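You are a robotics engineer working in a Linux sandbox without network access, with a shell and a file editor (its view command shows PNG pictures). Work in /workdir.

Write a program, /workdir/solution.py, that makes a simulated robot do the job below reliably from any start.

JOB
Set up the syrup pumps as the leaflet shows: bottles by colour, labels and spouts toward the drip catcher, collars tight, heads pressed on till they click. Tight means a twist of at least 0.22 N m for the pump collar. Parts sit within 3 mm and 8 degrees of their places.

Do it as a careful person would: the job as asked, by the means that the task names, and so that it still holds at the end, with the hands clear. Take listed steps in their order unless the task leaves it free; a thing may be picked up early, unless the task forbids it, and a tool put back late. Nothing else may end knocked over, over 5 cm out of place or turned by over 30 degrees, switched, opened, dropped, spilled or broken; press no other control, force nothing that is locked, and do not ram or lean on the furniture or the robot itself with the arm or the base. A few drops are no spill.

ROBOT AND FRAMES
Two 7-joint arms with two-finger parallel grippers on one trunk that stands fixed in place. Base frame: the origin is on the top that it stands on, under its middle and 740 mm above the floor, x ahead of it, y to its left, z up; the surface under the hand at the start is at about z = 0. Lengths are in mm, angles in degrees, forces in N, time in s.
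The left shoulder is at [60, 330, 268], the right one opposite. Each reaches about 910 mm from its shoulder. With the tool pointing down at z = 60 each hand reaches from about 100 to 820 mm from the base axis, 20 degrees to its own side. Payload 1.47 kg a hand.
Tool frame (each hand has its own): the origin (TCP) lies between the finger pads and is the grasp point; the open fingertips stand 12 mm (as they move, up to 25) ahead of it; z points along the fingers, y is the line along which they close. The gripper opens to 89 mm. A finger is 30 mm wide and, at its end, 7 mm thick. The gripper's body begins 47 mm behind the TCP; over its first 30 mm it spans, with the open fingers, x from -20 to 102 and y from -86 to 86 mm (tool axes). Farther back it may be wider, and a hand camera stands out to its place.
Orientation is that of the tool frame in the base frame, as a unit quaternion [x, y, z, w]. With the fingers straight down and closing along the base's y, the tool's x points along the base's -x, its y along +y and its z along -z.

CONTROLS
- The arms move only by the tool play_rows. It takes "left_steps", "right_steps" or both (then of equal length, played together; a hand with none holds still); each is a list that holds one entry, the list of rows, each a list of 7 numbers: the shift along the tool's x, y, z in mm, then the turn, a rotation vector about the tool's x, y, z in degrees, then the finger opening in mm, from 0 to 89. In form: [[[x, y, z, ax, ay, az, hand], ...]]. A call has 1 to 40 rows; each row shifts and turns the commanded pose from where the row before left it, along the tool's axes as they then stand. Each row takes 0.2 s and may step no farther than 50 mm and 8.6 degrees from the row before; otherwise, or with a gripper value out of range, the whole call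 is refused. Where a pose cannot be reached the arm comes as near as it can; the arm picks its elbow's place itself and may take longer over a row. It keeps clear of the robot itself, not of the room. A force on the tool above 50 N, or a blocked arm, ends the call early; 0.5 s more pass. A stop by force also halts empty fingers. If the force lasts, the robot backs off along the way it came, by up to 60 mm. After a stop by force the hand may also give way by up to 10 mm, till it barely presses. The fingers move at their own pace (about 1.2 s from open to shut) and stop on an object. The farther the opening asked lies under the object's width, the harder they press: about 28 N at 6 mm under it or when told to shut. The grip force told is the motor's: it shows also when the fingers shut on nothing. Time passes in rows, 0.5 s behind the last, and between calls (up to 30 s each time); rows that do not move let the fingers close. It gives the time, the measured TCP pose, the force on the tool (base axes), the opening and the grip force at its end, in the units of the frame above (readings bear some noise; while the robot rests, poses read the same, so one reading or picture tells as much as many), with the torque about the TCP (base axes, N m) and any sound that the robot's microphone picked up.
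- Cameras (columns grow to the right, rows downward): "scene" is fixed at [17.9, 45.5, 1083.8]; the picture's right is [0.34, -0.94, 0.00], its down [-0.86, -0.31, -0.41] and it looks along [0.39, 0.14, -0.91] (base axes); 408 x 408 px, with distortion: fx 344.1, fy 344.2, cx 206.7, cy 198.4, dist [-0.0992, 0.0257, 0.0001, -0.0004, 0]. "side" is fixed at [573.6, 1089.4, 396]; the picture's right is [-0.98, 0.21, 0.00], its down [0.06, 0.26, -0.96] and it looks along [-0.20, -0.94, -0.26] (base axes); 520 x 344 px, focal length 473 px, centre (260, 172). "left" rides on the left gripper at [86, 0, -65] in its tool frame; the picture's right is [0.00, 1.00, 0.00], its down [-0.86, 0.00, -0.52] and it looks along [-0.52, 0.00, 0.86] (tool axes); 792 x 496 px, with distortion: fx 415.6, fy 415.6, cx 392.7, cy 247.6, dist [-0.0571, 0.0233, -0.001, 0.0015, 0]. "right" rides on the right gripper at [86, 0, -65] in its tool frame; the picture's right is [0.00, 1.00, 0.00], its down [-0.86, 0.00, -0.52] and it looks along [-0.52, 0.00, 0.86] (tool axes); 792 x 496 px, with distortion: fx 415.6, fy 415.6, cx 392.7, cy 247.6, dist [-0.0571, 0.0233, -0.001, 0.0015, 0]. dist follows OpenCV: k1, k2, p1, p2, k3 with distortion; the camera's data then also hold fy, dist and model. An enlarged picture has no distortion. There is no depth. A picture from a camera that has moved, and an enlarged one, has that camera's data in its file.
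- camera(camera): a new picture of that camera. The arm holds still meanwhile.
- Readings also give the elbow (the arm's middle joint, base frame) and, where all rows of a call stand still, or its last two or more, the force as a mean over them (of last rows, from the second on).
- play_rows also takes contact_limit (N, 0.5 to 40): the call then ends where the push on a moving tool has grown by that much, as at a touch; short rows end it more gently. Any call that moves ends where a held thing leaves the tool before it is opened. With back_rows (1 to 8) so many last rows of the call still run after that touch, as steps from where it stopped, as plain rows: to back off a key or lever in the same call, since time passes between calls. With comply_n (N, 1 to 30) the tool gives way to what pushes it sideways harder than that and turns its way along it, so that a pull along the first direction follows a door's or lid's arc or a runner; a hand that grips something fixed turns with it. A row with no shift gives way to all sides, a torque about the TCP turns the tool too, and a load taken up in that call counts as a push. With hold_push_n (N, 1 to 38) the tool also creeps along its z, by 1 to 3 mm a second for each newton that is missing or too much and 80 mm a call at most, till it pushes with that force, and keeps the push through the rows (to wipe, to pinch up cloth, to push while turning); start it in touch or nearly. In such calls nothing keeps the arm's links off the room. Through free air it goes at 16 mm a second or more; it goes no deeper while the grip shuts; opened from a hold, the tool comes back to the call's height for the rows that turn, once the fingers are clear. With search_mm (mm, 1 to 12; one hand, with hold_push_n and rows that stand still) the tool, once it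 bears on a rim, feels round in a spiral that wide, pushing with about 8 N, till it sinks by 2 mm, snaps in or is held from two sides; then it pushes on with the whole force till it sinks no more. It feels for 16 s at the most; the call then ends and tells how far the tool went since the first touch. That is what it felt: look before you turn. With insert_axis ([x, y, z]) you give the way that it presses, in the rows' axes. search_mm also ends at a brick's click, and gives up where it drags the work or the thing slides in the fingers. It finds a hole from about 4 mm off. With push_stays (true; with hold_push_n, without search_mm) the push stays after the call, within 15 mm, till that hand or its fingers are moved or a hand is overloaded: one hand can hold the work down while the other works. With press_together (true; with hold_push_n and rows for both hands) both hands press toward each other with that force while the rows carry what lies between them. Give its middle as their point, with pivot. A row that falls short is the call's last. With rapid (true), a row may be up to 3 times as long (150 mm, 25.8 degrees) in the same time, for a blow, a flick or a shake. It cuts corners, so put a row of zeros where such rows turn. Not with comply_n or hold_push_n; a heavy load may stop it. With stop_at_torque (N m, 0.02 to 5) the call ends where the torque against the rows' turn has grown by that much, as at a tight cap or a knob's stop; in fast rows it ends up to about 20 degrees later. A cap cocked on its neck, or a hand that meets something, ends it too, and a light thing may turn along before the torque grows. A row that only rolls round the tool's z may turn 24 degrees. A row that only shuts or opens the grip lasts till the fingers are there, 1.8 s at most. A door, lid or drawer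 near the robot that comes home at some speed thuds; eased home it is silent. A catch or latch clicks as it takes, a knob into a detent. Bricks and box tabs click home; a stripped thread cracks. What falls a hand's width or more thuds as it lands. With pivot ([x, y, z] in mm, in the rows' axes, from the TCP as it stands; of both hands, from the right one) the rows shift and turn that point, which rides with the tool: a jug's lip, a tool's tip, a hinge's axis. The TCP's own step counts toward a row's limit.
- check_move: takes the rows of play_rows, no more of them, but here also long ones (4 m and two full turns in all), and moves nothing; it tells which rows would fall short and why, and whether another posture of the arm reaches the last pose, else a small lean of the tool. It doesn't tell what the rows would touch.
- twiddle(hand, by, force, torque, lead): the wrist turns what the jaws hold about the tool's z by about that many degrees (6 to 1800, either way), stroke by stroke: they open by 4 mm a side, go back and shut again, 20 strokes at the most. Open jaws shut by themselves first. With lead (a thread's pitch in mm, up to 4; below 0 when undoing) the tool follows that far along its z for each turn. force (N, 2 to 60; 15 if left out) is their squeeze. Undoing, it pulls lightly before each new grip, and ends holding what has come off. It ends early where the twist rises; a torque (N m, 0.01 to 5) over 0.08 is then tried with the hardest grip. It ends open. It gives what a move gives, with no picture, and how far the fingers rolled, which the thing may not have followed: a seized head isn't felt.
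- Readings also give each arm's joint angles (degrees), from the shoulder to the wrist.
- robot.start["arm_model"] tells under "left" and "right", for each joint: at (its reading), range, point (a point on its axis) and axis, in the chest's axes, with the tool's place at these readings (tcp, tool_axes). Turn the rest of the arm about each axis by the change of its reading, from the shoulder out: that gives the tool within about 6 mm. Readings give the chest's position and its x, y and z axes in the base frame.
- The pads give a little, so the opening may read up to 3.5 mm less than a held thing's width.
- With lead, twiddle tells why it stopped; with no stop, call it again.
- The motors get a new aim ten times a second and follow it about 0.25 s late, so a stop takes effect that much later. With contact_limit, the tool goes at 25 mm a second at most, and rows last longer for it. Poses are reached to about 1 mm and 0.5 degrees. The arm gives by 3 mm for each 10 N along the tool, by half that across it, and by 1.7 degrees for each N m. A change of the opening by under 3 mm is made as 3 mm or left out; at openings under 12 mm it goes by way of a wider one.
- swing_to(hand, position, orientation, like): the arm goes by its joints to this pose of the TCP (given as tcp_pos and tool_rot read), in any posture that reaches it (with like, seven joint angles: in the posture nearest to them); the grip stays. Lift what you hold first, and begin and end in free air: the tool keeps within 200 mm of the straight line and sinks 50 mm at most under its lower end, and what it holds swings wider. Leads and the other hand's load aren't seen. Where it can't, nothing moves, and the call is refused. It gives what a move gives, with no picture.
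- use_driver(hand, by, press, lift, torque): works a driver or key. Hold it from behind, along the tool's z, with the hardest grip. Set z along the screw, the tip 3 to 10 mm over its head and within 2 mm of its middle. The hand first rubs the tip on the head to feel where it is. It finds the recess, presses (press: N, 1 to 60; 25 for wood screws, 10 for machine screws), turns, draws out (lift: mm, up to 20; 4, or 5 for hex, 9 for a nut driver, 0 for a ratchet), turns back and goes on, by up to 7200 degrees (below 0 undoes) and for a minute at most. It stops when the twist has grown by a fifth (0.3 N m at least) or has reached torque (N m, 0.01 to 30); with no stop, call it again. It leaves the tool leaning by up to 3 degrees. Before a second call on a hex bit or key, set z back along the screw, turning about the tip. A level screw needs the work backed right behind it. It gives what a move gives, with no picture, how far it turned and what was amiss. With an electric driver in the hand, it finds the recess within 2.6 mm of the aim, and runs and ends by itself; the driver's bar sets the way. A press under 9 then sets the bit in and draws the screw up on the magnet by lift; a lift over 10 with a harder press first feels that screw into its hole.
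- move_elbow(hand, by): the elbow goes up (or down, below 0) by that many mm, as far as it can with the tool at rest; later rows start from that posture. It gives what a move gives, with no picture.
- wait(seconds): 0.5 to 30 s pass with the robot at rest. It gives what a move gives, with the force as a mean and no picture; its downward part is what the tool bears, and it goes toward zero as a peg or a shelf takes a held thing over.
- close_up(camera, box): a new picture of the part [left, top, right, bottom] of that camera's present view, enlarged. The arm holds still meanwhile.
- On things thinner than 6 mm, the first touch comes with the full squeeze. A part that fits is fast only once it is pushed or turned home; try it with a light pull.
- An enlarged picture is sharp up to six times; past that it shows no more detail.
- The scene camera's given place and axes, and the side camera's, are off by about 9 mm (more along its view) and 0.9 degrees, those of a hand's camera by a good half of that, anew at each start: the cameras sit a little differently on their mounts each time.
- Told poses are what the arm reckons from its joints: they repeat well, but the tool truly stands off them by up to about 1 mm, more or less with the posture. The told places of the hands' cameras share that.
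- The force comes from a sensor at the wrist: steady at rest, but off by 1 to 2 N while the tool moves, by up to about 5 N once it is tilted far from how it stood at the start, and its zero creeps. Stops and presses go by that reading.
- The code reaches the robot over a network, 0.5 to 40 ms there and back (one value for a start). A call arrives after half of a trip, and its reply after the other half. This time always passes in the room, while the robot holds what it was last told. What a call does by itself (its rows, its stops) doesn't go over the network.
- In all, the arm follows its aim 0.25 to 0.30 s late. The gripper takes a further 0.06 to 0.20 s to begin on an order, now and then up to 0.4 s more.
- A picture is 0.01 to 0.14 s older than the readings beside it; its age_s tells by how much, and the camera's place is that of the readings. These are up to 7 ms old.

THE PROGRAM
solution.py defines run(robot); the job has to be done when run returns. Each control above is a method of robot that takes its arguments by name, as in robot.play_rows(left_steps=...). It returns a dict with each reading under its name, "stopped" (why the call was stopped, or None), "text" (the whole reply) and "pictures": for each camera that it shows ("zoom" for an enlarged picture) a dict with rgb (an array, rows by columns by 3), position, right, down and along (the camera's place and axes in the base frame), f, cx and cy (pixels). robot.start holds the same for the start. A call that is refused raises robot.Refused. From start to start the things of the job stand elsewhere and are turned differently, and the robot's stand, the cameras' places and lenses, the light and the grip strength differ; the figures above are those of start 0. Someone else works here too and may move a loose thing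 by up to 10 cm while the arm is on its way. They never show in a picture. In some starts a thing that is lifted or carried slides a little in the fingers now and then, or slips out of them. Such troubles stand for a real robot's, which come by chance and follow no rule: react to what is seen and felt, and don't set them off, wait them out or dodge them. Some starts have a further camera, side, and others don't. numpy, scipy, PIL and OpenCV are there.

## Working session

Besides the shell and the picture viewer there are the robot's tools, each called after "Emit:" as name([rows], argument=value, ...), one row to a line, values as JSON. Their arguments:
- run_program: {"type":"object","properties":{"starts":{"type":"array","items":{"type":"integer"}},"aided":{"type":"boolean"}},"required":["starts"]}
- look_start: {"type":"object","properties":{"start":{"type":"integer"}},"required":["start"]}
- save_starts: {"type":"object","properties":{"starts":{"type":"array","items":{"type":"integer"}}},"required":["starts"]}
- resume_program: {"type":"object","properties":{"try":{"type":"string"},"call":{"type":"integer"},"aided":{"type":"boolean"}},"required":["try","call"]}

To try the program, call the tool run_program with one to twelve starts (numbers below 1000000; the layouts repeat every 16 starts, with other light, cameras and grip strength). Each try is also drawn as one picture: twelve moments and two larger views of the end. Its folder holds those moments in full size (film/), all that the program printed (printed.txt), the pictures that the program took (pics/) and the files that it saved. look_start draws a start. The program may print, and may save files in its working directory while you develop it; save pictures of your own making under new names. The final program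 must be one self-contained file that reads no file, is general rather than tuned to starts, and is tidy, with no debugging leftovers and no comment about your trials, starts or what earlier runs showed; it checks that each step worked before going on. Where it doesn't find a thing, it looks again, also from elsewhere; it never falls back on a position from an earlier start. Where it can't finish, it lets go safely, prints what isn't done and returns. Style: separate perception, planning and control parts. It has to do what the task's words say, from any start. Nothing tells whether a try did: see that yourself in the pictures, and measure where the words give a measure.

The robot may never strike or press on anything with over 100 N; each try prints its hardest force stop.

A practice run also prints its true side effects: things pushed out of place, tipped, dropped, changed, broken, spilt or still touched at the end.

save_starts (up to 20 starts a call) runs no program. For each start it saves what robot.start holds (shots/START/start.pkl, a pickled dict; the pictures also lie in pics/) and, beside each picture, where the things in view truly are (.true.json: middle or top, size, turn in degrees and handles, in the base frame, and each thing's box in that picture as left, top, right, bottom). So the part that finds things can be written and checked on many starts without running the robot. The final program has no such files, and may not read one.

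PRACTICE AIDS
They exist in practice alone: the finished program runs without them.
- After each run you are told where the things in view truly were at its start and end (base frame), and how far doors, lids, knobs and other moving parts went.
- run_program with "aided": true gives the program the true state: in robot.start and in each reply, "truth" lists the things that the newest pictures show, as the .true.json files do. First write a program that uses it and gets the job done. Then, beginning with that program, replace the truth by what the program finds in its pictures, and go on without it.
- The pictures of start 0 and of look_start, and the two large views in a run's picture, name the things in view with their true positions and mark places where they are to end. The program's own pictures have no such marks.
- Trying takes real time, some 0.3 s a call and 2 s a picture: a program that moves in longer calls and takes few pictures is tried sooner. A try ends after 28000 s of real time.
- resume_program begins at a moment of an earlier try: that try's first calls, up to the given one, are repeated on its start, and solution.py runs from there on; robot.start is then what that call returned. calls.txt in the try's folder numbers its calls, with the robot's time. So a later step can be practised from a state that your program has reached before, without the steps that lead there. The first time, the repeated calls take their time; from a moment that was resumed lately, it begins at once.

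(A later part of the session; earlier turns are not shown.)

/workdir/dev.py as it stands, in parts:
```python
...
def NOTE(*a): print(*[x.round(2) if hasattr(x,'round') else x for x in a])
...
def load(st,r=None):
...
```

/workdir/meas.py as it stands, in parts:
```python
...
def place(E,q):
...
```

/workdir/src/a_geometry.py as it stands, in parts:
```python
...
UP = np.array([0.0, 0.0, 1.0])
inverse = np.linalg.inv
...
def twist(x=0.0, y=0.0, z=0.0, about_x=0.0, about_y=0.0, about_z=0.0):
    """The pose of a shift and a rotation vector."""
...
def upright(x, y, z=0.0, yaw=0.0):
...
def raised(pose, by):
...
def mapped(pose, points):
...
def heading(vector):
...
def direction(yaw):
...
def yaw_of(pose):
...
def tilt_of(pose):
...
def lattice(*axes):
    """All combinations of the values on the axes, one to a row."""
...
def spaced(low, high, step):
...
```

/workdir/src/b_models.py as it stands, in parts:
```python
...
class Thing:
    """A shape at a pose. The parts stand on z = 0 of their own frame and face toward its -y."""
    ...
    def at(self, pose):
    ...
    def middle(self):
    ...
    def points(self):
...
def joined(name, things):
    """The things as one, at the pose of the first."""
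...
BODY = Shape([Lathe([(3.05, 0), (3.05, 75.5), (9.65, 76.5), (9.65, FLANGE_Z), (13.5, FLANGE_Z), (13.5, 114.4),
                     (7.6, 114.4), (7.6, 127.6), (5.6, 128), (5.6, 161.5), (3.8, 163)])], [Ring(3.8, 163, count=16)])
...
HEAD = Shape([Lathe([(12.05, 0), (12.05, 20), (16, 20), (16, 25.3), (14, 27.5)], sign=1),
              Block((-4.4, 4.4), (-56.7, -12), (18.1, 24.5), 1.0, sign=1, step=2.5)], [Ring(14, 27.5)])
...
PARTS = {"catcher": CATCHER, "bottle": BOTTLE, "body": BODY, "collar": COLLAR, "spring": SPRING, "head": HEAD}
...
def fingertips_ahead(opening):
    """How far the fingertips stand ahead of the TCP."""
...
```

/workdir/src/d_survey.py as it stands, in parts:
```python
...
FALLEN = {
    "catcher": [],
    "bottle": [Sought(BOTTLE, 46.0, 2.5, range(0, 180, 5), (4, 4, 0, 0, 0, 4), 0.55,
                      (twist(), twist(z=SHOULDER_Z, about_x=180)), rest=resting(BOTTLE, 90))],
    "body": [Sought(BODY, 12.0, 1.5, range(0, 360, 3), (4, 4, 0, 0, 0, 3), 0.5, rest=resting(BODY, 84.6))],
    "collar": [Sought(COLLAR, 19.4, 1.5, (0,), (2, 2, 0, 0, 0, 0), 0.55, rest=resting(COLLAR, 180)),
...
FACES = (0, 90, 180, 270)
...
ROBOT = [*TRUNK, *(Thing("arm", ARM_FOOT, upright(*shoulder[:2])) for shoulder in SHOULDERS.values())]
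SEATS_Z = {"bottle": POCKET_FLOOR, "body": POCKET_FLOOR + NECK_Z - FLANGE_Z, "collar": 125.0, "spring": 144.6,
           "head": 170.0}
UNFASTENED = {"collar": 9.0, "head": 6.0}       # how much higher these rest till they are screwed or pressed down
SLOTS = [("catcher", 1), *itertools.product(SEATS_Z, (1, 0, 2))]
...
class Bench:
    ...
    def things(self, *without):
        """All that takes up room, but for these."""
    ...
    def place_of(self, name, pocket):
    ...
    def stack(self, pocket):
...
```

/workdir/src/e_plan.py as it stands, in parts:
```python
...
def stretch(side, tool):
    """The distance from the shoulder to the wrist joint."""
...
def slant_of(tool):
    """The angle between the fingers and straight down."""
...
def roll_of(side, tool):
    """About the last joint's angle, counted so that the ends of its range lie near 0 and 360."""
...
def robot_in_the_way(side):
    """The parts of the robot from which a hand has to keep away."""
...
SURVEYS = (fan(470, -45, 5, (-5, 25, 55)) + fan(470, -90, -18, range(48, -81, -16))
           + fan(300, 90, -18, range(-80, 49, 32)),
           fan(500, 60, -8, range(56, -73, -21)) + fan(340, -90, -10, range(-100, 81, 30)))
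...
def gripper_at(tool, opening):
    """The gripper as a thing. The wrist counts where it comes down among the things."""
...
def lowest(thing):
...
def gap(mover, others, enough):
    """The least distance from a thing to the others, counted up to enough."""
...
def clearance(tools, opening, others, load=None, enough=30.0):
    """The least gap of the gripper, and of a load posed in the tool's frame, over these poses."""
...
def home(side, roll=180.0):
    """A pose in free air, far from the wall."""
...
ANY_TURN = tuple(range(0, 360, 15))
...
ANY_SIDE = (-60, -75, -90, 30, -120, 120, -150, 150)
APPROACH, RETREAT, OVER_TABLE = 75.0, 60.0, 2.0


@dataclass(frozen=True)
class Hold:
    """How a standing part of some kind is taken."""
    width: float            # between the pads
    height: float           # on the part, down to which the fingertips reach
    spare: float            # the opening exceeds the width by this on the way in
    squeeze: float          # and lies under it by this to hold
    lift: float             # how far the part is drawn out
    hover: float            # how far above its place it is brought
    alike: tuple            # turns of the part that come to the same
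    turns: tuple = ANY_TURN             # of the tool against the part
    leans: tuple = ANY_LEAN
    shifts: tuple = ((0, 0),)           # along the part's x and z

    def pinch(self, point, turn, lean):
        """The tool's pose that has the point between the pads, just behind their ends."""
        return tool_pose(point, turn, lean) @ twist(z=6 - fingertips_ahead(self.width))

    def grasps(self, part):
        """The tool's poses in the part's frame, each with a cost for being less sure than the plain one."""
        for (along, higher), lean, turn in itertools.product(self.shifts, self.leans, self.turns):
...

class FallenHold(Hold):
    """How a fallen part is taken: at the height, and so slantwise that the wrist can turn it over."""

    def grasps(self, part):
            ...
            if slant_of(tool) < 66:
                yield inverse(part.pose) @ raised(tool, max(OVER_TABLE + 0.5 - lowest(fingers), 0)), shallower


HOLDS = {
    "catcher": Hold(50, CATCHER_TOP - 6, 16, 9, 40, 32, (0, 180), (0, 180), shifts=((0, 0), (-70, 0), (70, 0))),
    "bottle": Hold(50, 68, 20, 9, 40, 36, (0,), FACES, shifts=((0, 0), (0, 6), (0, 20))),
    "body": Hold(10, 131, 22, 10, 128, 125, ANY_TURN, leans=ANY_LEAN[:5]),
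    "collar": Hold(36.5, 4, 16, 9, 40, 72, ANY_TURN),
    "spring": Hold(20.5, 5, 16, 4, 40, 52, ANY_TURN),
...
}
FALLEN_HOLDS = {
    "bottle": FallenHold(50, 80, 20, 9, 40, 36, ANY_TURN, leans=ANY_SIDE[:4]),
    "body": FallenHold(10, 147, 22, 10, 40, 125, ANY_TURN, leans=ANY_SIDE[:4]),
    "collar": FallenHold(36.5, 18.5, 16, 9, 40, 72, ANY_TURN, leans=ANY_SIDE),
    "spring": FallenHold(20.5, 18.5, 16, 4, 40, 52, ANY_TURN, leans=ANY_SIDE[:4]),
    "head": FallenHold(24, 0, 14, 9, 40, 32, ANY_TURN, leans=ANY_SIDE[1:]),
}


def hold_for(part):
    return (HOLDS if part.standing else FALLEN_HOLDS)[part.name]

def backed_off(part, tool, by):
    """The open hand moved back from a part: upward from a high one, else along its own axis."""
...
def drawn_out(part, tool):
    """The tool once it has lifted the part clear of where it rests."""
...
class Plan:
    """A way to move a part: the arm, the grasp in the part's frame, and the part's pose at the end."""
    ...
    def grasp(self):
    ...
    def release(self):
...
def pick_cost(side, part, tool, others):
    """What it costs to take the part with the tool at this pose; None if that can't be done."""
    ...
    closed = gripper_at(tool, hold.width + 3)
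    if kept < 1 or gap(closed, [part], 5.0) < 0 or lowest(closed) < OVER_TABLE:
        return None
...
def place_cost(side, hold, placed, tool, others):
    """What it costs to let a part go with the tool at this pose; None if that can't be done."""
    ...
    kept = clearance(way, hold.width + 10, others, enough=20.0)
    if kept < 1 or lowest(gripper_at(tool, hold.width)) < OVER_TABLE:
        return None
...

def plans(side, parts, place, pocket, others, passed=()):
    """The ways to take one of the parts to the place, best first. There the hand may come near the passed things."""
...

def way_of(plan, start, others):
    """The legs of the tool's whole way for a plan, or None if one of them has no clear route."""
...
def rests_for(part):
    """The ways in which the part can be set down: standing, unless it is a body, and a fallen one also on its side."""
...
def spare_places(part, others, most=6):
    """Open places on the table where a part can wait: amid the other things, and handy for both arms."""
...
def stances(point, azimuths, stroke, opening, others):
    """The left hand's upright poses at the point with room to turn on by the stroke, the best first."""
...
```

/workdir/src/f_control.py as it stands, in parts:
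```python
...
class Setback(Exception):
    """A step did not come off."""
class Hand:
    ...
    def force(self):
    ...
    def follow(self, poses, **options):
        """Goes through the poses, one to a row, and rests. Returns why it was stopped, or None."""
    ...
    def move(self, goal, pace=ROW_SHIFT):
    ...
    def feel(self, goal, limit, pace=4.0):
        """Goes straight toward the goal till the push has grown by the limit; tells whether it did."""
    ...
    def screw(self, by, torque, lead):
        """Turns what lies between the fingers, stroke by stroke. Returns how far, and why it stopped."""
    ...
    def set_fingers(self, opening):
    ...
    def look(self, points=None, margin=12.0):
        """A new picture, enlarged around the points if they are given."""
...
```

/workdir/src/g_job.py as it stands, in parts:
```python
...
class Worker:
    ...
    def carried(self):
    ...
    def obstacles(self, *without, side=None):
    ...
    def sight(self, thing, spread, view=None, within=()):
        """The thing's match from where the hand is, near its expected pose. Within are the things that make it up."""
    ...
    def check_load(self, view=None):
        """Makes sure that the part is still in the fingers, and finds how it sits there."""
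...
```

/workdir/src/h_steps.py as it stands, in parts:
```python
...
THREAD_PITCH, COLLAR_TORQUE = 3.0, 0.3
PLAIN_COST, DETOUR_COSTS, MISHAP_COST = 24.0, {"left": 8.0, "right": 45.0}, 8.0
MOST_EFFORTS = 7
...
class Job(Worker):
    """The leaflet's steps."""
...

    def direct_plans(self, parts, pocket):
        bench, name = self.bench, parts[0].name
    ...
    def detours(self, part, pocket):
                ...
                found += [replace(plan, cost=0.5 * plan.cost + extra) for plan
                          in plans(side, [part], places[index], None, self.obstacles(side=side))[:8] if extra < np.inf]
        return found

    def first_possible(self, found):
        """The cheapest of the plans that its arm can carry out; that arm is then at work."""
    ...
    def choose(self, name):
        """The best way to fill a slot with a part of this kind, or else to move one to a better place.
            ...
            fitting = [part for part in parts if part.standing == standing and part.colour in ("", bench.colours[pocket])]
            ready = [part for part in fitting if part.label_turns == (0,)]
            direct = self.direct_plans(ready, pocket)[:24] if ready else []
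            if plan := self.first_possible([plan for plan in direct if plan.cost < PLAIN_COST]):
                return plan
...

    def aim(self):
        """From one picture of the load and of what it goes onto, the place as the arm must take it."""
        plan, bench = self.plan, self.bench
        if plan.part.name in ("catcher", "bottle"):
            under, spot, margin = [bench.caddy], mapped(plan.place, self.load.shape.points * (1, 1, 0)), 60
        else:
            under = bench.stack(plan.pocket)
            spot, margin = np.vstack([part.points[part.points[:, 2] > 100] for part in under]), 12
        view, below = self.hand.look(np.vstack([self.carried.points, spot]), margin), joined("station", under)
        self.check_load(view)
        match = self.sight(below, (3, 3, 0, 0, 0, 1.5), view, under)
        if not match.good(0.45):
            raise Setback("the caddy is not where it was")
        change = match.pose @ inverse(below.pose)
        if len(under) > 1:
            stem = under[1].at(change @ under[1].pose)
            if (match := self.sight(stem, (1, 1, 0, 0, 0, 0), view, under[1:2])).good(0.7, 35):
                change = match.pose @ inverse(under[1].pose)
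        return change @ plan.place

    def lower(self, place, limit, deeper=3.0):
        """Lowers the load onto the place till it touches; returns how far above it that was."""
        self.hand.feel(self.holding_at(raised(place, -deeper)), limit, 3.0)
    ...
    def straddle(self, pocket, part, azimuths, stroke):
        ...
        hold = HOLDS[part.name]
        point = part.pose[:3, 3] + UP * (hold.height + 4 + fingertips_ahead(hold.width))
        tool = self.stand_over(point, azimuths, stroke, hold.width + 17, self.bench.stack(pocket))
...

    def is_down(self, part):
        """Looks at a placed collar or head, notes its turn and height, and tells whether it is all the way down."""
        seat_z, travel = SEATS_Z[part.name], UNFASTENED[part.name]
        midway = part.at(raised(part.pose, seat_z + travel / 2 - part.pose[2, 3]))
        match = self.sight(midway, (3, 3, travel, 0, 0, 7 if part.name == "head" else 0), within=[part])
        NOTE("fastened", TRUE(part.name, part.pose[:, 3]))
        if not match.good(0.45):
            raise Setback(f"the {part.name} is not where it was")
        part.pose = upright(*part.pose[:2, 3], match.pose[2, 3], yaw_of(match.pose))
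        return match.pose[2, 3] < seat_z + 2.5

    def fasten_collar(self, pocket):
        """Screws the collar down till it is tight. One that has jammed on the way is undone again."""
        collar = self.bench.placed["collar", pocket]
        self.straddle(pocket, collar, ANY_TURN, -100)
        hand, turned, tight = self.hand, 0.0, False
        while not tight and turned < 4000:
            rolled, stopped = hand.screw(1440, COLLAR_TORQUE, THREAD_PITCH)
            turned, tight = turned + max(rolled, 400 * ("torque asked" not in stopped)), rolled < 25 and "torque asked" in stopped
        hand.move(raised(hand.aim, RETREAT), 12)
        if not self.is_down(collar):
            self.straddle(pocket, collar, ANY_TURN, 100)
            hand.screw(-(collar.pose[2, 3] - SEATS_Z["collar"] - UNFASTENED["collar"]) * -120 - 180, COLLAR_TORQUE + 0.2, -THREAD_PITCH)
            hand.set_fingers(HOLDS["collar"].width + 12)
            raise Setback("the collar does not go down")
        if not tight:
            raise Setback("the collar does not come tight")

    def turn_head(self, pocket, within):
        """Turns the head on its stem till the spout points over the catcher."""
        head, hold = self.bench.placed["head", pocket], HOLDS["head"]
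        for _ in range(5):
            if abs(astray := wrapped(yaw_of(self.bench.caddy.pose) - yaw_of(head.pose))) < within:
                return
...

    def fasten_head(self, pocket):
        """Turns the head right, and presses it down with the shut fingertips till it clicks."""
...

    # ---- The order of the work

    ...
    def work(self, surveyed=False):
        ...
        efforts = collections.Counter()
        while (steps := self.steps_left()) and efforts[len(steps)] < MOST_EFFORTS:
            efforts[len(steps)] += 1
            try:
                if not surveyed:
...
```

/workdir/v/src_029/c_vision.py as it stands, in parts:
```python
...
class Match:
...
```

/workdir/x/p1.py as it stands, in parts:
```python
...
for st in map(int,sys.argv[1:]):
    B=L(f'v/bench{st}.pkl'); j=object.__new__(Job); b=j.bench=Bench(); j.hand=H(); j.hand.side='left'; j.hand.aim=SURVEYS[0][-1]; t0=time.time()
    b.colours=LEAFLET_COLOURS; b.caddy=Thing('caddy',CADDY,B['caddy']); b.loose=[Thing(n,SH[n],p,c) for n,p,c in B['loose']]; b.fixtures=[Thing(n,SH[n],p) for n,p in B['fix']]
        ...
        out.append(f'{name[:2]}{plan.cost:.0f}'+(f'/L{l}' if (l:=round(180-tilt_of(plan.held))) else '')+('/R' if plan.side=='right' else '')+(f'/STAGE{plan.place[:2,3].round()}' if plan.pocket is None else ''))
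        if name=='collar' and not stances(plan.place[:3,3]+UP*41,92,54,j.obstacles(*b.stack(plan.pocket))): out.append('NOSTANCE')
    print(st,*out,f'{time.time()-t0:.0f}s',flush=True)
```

```bash
cd /workdir; python3 - <<'E'
def sub(f,a,b,n=1):
    s=open(f).read(); assert s.count(a)>=1,(f,a); open(f,'w').write(s.replace(a,b) if n==0 else s.replace(a,b,n))
def span(f,a,b,new):
    s=open(f).read(); i=s.index(a); j=s.index(b,i); open(f,'w').write(s[:i]+new+s[j:])
f='src/h_steps.py'
span(f,'    def aim(self):','    def lower(','''    def aim(self):
        """From one picture of the load and of what it goes onto, the place as the arm must take it.

        All that lies under the place is found as a whole; then, if it shows well, the part that takes the load.
        """
        plan, bench = self.plan, self.bench
        if plan.part.name in ("catcher", "bottle"):
            under, mate = [bench.caddy, *bench.placed.values()], bench.caddy
            spot, margin = mapped(plan.place, self.load.shape.points * (1, 1, 0)), 60
        else:
            under, mate = bench.stack(plan.pocket), bench.stack(plan.pocket)[:2][-1]
            spot, margin = np.vstack([part.points[part.points[:, 2] > 100] for part in under]), 12
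        view, whole = self.hand.look(np.vstack([self.carried.points, spot]), margin), joined("station", under)
        self.check_load(view)
        if not (match := self.sight(whole, (3, 3, 0, 0, 0, 1.5), view, under)).good(0.4):
            raise Setback("the caddy is not where it was")
        change = match.pose @ inverse(whole.pose)
        if (match := self.sight(mate.at(change @ mate.pose), (1, 1, 0, 0, 0, 0), view, [mate])).good(0.65, 35):
            change = match.pose @ inverse(mate.pose)
        return change @ plan.place

''')
span(f,'    def is_down(','    def turn_head(','''    def is_down(self, part):
        """Looks at a placed collar or head, notes its turn and height, and tells whether it is all the way down."""
        seat_z, travel = SEATS_Z[part.name], UNFASTENED[part.name]
        midway = part.at(raised(part.pose, seat_z + travel / 2 - part.pose[2, 3]))
        match = self.sight(midway, (3, 3, travel, 0, 0, 7 if part.name == "head" else 0), within=[part])
        NOTE("fastened", TRUE(part.name, part.pose[:, 3]))
        if not match.good(0.45):
            raise Setback(f"the {part.name} is not where it was")
        down = match.pose[2, 3] < seat_z + 2.5
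        part.pose = upright(*part.pose[:2, 3], seat_z if down else match.pose[2, 3], yaw_of(match.pose))
        return down

    def fasten_collar(self, pocket):
        """Screws the collar down till it is tight. One that has jammed on the way is undone again."""
        collar = self.bench.placed["collar", pocket]
        self.straddle(pocket, collar, ANY_TURN, -100)
        hand = self.hand
        for _ in range(4):
            rolled, stopped = hand.screw(1440, COLLAR_TORQUE, THREAD_PITCH)
            if tight := rolled < 25 and "torque asked" in stopped:
                break
        hand.move(raised(hand.aim, RETREAT), 12)
        if not self.is_down(collar):
            sunk = max(SEATS_Z["collar"] + UNFASTENED["collar"] - collar.pose[2, 3], 0.0)
            self.straddle(pocket, collar, ANY_TURN, 100)
            hand.screw(-360 * sunk / THREAD_PITCH - 180, 1.5 * COLLAR_TORQUE, -THREAD_PITCH)
            hand.set_fingers(HOLDS["collar"].width + 12)
            collar.pose = raised(collar.pose, sunk)
            raise Setback("the collar does not go down")
        if not tight:
            raise Setback("the collar does not come tight")

''')
span(f,'    def fasten_head(','    # ---- The order','''    def press_home(self, tool):
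        """Presses down with the shut fingertips from about this pose, harder step by step, till something clicks."""
        hand = self.hand
        hand.set_fingers(0)
        hand.feel(raised(tool, -6), 4, 3.0)
        for _ in range(24):
            if "snap" in hand.heard or hand.force[2] > 46 or hand.pose[2, 3] < tool[2, 3] - 12:
                break
            astray = tool[:2, 3] - hand.pose[:2, 3]
            hand.follow([twist(*0.7 * astray, -2.5 if hand.force[2] < 20 else -1.3) @ hand.aim])
        hand.move(raised(tool, 8), 4)
        hand.asked = 60.0
        hand.move(raised(tool, 45), 8)

    def fasten_head(self, pocket):
        """Turns the head right and presses it down till it clicks."""
        head = self.bench.placed["head", pocket]
        self.turn_head(pocket, 3.5)
        top = head.pose[:3, 3] + UP * (HEAD.height + fingertips_ahead(0))
        tool = self.stand_over(top, ANY_TURN, 0, 50, self.bench.stack(pocket))
        if not self.is_down(head):
            self.press_home(tool)
            if not self.is_down(head):
                raise Setback("the head does not click")
        self.turn_head(pocket, 5.5)

''')
sub(f,'hold.height + 4 + fingertips_ahead','hold.height + 5 + fingertips_ahead')
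sub(f,'''        while (steps := self.steps_left()) and efforts[len(steps)] < MOST_EFFORTS:
            efforts[len(steps)] += 1
''','''        while self.steps_left() and efforts[progress := len(self.bench.placed) + len(self.fastened)] < MOST_EFFORTS:
            efforts[progress] += 1
''')
s=open('x/p1.py').read()
s=s.replace("j.hand.side='left';","j.hand.side='left'; j.mishaps=[];").replace("stances(plan.place[:3,3]+UP*41,92,54,","stances(plan.place[:3,3]+UP*41,ANY_TURN,-100,54,")
open('x/p1.py','w').write(s)
E
cat > x/p3.py <<'E'
"offline: plans for fallen parts. p3.py START KIND N"
import sys; sys.path.insert(0,'/workdir'); sys.path.insert(0,'/workdir/x')
import dev
from dev import *
from p2 import bench
dev.NOTE=lambda *a:None
dev.HELD=lambda p:0
class H:
    def can_follow(s,*a): return True
def use(j,side):
    if side!=j.hand.side: j.hand.side=side; j.hand.aim=home(side)
Job.use=use
rng=np.random.default_rng(int(sys.argv[1]))
for name in sys.argv[2].split(','):
  for k in range(int(sys.argv[3])):
    j=object.__new__(Job); b=j.bench=bench(int(sys.argv[1])); j.hand=H(); j.hand.side='left'; j.hand.aim=SURVEYS[0][-1]; j.mishaps=[]; t0=time.time()
    for n,p in SLOTS:
        if n==name: break
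        part=[t for t in b.loose if t.name==n and t.colour in('',b.colours[p])][0]; b.loose.remove(part); b.placed[n,p]=part.at(b.place_of(n,p))
    part=[t for t in b.loose if t.name==name][0]; b.loose.remove(part); rest=FALLEN[name][k%len(FALLEN[name])].rest
    while True:
        u=rng.random(); xy=part.middle[:2]*u+b.caddy.middle[:2]*(1-u)+rng.normal(0,50,2)
        f=part.at(upright(*xy,0,rng.uniform(0,360))@rest)
        if gap(f,b.things()+ROBOT,20)>5: break
    if name=='bottle': f.label_turns=FACES
    b.loose.append(f); out=[]; n0=len(b.placed)
    for _ in range(4):
        try: plan=j.choose(name)
        except Setback: out.append('NONE'); break
        if plan.part is not f: out.append('OTHER'); break
        out.append(f'{plan.side[0]} c{plan.cost:.0f} pick s{slant_of(plan.grasp):.0f} r{roll_of(plan.side,plan.grasp):.0f} rel s{slant_of(plan.release):.0f} r{roll_of(plan.side,plan.release):.0f} '+(f'slot{plan.pocket}' if plan.pocket is not None else f'tilt{tilt_of(plan.place):.0f}')+' |')
        if plan.pocket is not None: break
        f.pose=plan.place
        if f.standing: break
    print(name,xy.round(),f'tilt{tilt_of(rest):.0f}',*out,f'{time.time()-t0:.0f}s',flush=True)
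E
(python3 x/p3.py 3 bottle,body,collar,spring,head 3 > v/p3a.txt 2>&1 &) ; timeout 500 python3 x/p1.py 3 6 2; cat v/p3a.txt
```

```text
3 ca5 bo11/L12 bo5 bo6 bo2 bo4 bo11/L12 co2 co21 co48/R/STAGE[150. 100.] co2 sp2 sp9/L12 sp9/L12 he2 he3 he12/L12 61s
6 ca7 bo53/L24/STAGE[400. -25.] bo2 bo8 bo4 bo5 bo12/L12 bo14/L12 co2 co3 co11 sp2 sp2 sp9/L12 he2 he4 he24/L24/STAGE[325.   0.] he2 75s
2 ca57/L34 bo13 bo11 bo12 bo7 bo5 bo11 co9 co7 collar:NONE 40s
bottle [529. 463.] tilt90 l c16 pick s15 r92 rel s75 r100 tilt0 | 18s
bottle [378. 328.] tilt90 l c16 pick s15 r170 rel s75 r100 tilt0 | 21s
bottle [471. 331.] tilt90 l c17 pick s30 r30 rel s60 r33 tilt0 | 23s
body [555. 341.] tilt85 OTHER 29s
body [446. 310.] tilt85 l c9 pick s25 r45 rel s60 r42 slot1 | 1s
body [597. 154.] tilt85 OTHER 27s
```

```bash
cd /workdir; sed -i 's/lowest(closed) < OVER_TABLE/lowest(closed) < 0.5/; s/max(OVER_TABLE + 0.5 - lowest(fingers), 0)/max(OVER_TABLE - lowest(fingers), 0)/; s/lowest(gripper_at(tool, hold.width)) < OVER_TABLE/lowest(gripper_at(tool, hold.width)) < 0.5/; s/75.0, 60.0, 2.0/75.0, 60.0, 2.5/' src/e_plan.py; timeout 500 python3 x/p1.py 2; sleep 100; cat v/p3a.txt | tail -n +7
```

```text
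2 ca57/L34 bo13 bo11 bo12 bo7 bo5 bo11 co9 co7 co26/L24 sp7 sp5 sp8 he6 he13/L12 he5 71s
collar [188.  68.] tilt180 OTHER 171s
collar [209.  36.] tilt90 l c17 pick s15 r248 rel s75 r87 slot1 | 1s
```

```bash
cd /workdir; pkill -f p3.py; cat > x/p4.py <<'E'
import sys; sys.path.insert(0,'/workdir'); sys.path.insert(0,'/workdir/x')
import dev
from dev import *
from p2 import bench
dev.NOTE=lambda *a:None
b=bench(3); O=b.things()+robot_in_the_way('left')
def why(part,others):
    hold=hold_for(part)
    for held,d in hold.grasps(part):
        if d: continue
        tool=part.pose@held; way=[*(backed_off(part, tool, by) for by in (0, 25, 50, APPROACH)), drawn_out(part, tool)]
        cl=gripper_at(tool,hold.width+3)
        print(f'l{slant_of(held):.0f} s{slant_of(tool):.0f} r{roll_of("left",tool):.0f} st{stretch("left",tool):.0f} part{gap(cl,[part],5):.1f} low{lowest(cl):.1f}',' '.join(f'{o.name}{c:.0f}' for o in others if (c:=clearance(way,hold.width+hold.spare,[o]))<5), pick_cost('left',part,tool,others))
print('body'); why(Thing('body',BODY,upright(450,300,0,40)@FALLEN['body'][0].rest),[])
for r in FALLEN['head'][1:2]: print('head'); why(Thing('head',HEAD,upright(450,300,0,40)@r.rest),[])
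for nm in ('collar','head'):
  p=Thing(nm,PARTS[nm],upright(450,300,0,40)@FALLEN[nm][0].rest)
  import collections
  print(nm,collections.Counter((round(slant_of(h)),round(slant_of(p.pose@h)),d) for h,d in hold_for(p).grasps(p) if pick_cost('left',p,p.pose@h,[]) is not None))
  t0=time.time(); P=plans('left',[p],upright(400,200,0,90)@FALLEN[nm][1].rest,None,[]); print(len(P),time.time()-t0,[(round(slant_of(q.grasp)),round(slant_of(q.release)),round(q.cost)) for q in P[:5]])
E
python3 x/p4.py
```

```text
body
l60 s25 r211 st460 part1.7 low5.2  0.7145693865701301
l75 s10 r215 st401 part1.7 low8.5  0.7556766710294048
l90 s5 r221 st345 part1.7 low9.5  0.8099340240763997
l30 s55 r26 st575 part1.7 low2.5  10.624065002848528
head
l75 s4 r222 st304 part1.5 low5.0  0.8240885802011483
l90 s11 r230 st256 part1.5 low3.2  0.9041001760493916
l30 s49 r29 st473 part-1.7 low2.6  None
l120 s41 r250 st205 part1.5 low2.6  1.903553629120725
l120 s41 r70 st205 part1.5 low-3.0  None
collar Counter({(150, 30, 0): 44, (150, 30, 4): 44, (120, 60, 0): 19, (120, 60, 4): 18})
6 0.2809324264526367 [(30, 60, 8), (60, 30, 9), (30, 60, 12), (60, 33, 13), (60, 30, 13)]
head Counter({(150, 30, 0): 45, (150, 30, 4): 45, (120, 60, 0): 17, (120, 60, 4): 17})
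0 0.26062798500061035 []
```

```bash
cd /workdir; python3 - <<'E'
def sub(f,a,b,n=1):
    s=open(f).read(); assert s.count(a)>=1,(f,a); open(f,'w').write(s.replace(a,b) if n==0 else s.replace(a,b,n))
def span(f,a,b,new):
    s=open(f).read(); i=s.index(a); j=s.index(b,i); open(f,'w').write(s[:i]+new+s[j:])
f='src/e_plan.py'
span(f,'class FallenHold(','HOLDS = {','''@dataclass(frozen=True)
class FallenHold(Hold):
    """How a fallen part is taken: so slantwise that the wrist can turn it over."""
    span: tuple = (0, 0)    # of the heights on the part at which the pads may bear; they aim at the height

    def grasps(self, part):
        down, axis = -part.pose[2, :3], np.outer(spaced(*self.span, 1.0), UP)
        lying, tip = abs(down[2]) < 0.9, fingertips_ahead(self.width)
        turns = (heading(down), heading(down) + 180) if lying else ANY_TURN
        for lean, turn, aside, higher in itertools.product(self.leans, turns, (0, -4, 4), (0, -7, 7)):
            tool = part.pose @ self.pinch(aside * direction(turn) + UP * (self.height + higher), turn, lean)
            corners = mapped(tool, lattice((-15, 15), (-self.width / 2 - 7, self.width / 2 + 7), [tip]))
            held = inverse(part.pose) @ raised(tool, max(OVER_TABLE - corners[:, 2].min(), 0))
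            on_pads = mapped(inverse(held), axis)
            borne = np.count_nonzero((abs(on_pads[:, 0]) < 13) & (abs(on_pads[:, 2] - tip + 15) < 13))
            if slant_of(tool) < 66 and borne >= 6:
                yield held, 0.5 * max(14 - borne, 0) + 0.3 * (abs(aside) + abs(higher))


''')
span(f,'FALLEN_HOLDS = {','def hold_for','''FALLEN_HOLDS = {
    "bottle": FallenHold(50, 80, 20, 9, 40, 36, ANY_TURN, leans=ANY_SIDE[:4], span=(50, 100)),
    "body": FallenHold(10, 147, 22, 10, 40, 125, ANY_TURN, leans=ANY_SIDE[:4], span=(129, 161)),
    "collar": FallenHold(36.5, 11.5, 16, 9, 40, 72, ANY_TURN, leans=ANY_SIDE, span=(0, 19)),
    "spring": FallenHold(20.5, 18.5, 16, 4, 40, 52, ANY_TURN, leans=ANY_SIDE[:4], span=(2, 23)),
    "head": FallenHold(24, 1, 14, 9, 40, 32, ANY_TURN, leans=ANY_SIDE[1:], span=(0, 18)),
}


''')
span(f,'def plans(','def way_of','''def picks(side, part, others):
    """The grasps by which this arm can take the part, each with its cost."""
    others = [other for other in others if other is not part]
    costs = [(held, doubt, pick_cost(side, part, part.pose @ held, others))
             for held, doubt in hold_for(part).grasps(part)]
    return [(held, doubt + cost) for held, doubt, cost in costs if cost is not None]


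def same_places(part, held, place):
    """The poses that come to the same as the place. A part is laid on its side only with the jaws level."""
    if part.at(place).standing:
        return [place @ spin for spin in turns(*hold_for(part).alike)]
    spins = turns(*ANY_TURN) if HOLDS[part.name].alike == ANY_TURN else turns(0)
    return [place @ spin for spin in spins if abs((place @ spin @ held)[2, 1]) < 0.15]


def plans(side, part, places, pocket, others, passed=()):
    """The ways to take the part to one of the places, best first. There the hand may come near the passed things."""
    hold, found, ends = hold_for(part), [], {}
    around = [other for other in others if other not in (*passed, part)]
    for (held, pick), place in itertools.product(picks(side, part, others), places):
        ways = []
        for pose in same_places(part, held, place):
            end = pose @ held
            if (key := tuple(np.round(end, 2).ravel())) not in ends:
                ends[key] = place_cost(side, hold, part.at(pose), end, around)
            if ends[key] is not None:
                cost = pick + ends[key] + 0.02 * abs(roll_of(side, end) - roll_of(side, part.pose @ held))
                ways.append(Plan(part, hold, side, held, pose, pocket, cost))
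        found += sorted(ways, key=lambda plan: plan.cost)[:1 if part.standing else None]
    return unlike(found)


def unlike(found):
    """The plans in the order of their costs, without those that differ little from a cheaper one."""
    kept = {}
    for plan in sorted(found, key=lambda plan: plan.cost):
        kept.setdefault(tuple(np.round(np.r_[plan.grasp[:3, :3].ravel(), plan.release[:3, :3].ravel(),
                                             plan.grasp[:2, 3] / 200, plan.place[:2, 3]], 1)), plan)
    return list(kept.values())


''')
f='src/h_steps.py'
span(f,'    def direct_plans(','    def first_possible','''    def direct_plans(self, part, pocket):
        bench = self.bench
        passed = [bench.caddy] if part.name == "catcher" else bench.stack(pocket)
        return plans("left", part, [bench.place_of(part.name, pocket)], pocket, self.obstacles(side="left"), passed)

    def detours(self, part, pocket):
        """Ways to move a part to an open place, costed together with the way on from there to its slot."""
        spots, found = spare_places(part, self.obstacles()), []
        for rest in rests_for(part):
            standing = part.at(rest).standing
            headings = turns(0) if standing and hold_for(part).alike == ANY_TURN else turns(*FACES)
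            places = [spot @ turn @ rest for spot in spots for turn in headings]
            onward = [min((plan.cost for plan in self.direct_plans(part.at(place), pocket)), default=np.inf)
                      + (0 if standing else PLAIN_COST) for place in places]
            for index in np.argsort(onward)[:3 if part.standing else 6]:
                found += [replace(plan, cost=0.5 * plan.cost + onward[index] + DETOUR_COSTS[side])
                          for side in DETOUR_COSTS if onward[index] < np.inf
                          for plan in plans(side, part, [places[index]], None, self.obstacles(side=side))[:8]]
        return found

''')
sub(f,'''            ready = [part for part in fitting if part.label_turns == (0,)]
            direct = self.direct_plans(ready, pocket)[:24] if ready else []
''','''            direct = [plan for part in fitting if part.label_turns == (0,)
                      for plan in self.direct_plans(part, pocket)[:24]]
''')
f='src/e_plan.py'
sub(f,'''def plans(side, part, places, pocket, others, passed=()):
    """The ways to take the part to one of the places, best first. There the hand may come near the passed things."""''','''def plans(side, part, place, pocket, others, passed=()):
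    """The ways to take the part to the place, best first. There the hand may come near the passed things."""''')
sub(f,'for (held, pick), place in itertools.product(picks(side, part, others), places):','for held, pick in picks(side, part, others):')
sub(f,'plan.grasp[:2, 3] / 200, plan.place[:2, 3]], 1)','plan.held[:2, 3] / 300], 1)')
f='src/h_steps.py'
sub(f,'[bench.place_of(part.name, pocket)], pocket','bench.place_of(part.name, pocket), pocket')
sub(f,'[places[index]], None','places[index], None')
s=open('x/p3.py').read()
s=s.replace("dev.NOTE=lambda *a:None\ndev.HELD=lambda p:0","NP=[0]\ndef note(*a):\n    if a[0]=='not possible':\n        NP[0]+=1\n        if len(sys.argv)>4: print(a[2:])\ndev.NOTE=note\ndev.HELD=lambda p:f'pick s{slant_of(p.grasp):.0f} r{roll_of(p.side,p.grasp):.0f} rel s{slant_of(p.release):.0f} r{roll_of(p.side,p.release):.0f} {p.pocket}'")
s=s.replace("""f'{time.time()-t0:.0f}s',flush=True)""","""f'{time.time()-t0:.0f}s np{NP[0]}',flush=True); NP[0]=0""")
open('x/p3.py','w').write(s)
E
(timeout 550 python3 x/p3.py 3 head,spring 3 > v/p3b.txt 2>&1 &) ; timeout 550 python3 x/p3.py 3 body,collar 4; cat v/p3b.txt
```

```text
body [743. 285.] tilt85 OTHER 74s np0
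body [556. 360.] tilt85 OTHER 73s np0
body [555. 341.] tilt85 OTHER 83s np0
body [446. 310.] tilt85 l c9 pick s25 r45 rel s60 r42 slot1 | 2s np0
collar [112. 116.] tilt180 l c50 pick s60 r299 rel s30 r247 tilt90 | l c9 pick s15 r103 rel s75 r87 slot1 | 162s np0
collar [179. 168.] tilt90 l c18 pick s15 r187 rel s75 r103 slot1 | 1s np0
collar [298. 107.] tilt180 l c48 pick s30 r95 rel s60 r54 tilt90 | l c9 pick s15 r103 rel s75 r87 slot1 | 152s np0
```

```bash
cd /workdir; ls; wc -l src/*.py; cat v/p3b.txt; ps aux | grep python | head
```

```text
ba.py
build.py
dev.py
fake.py
geo.py
lg.py
meas.py
mont.py
pics
runs
shots
solution.py
src
start0
truths.py
v
x
    92 src/a_geometry.py
   310 src/b_models.py
   291 src/c_vision.py
    70 src/d_chart.py
   350 src/d_survey.py
   446 src/e_plan.py
   169 src/f_control.py
   254 src/g_job.py
   344 src/h_steps.py
    66 src/x_base.py
    90 src/z_debug.py
  2482 total
agent     6841  0.0  0.0   4320  2644 ?        S    00:44   0:00 grep python
```

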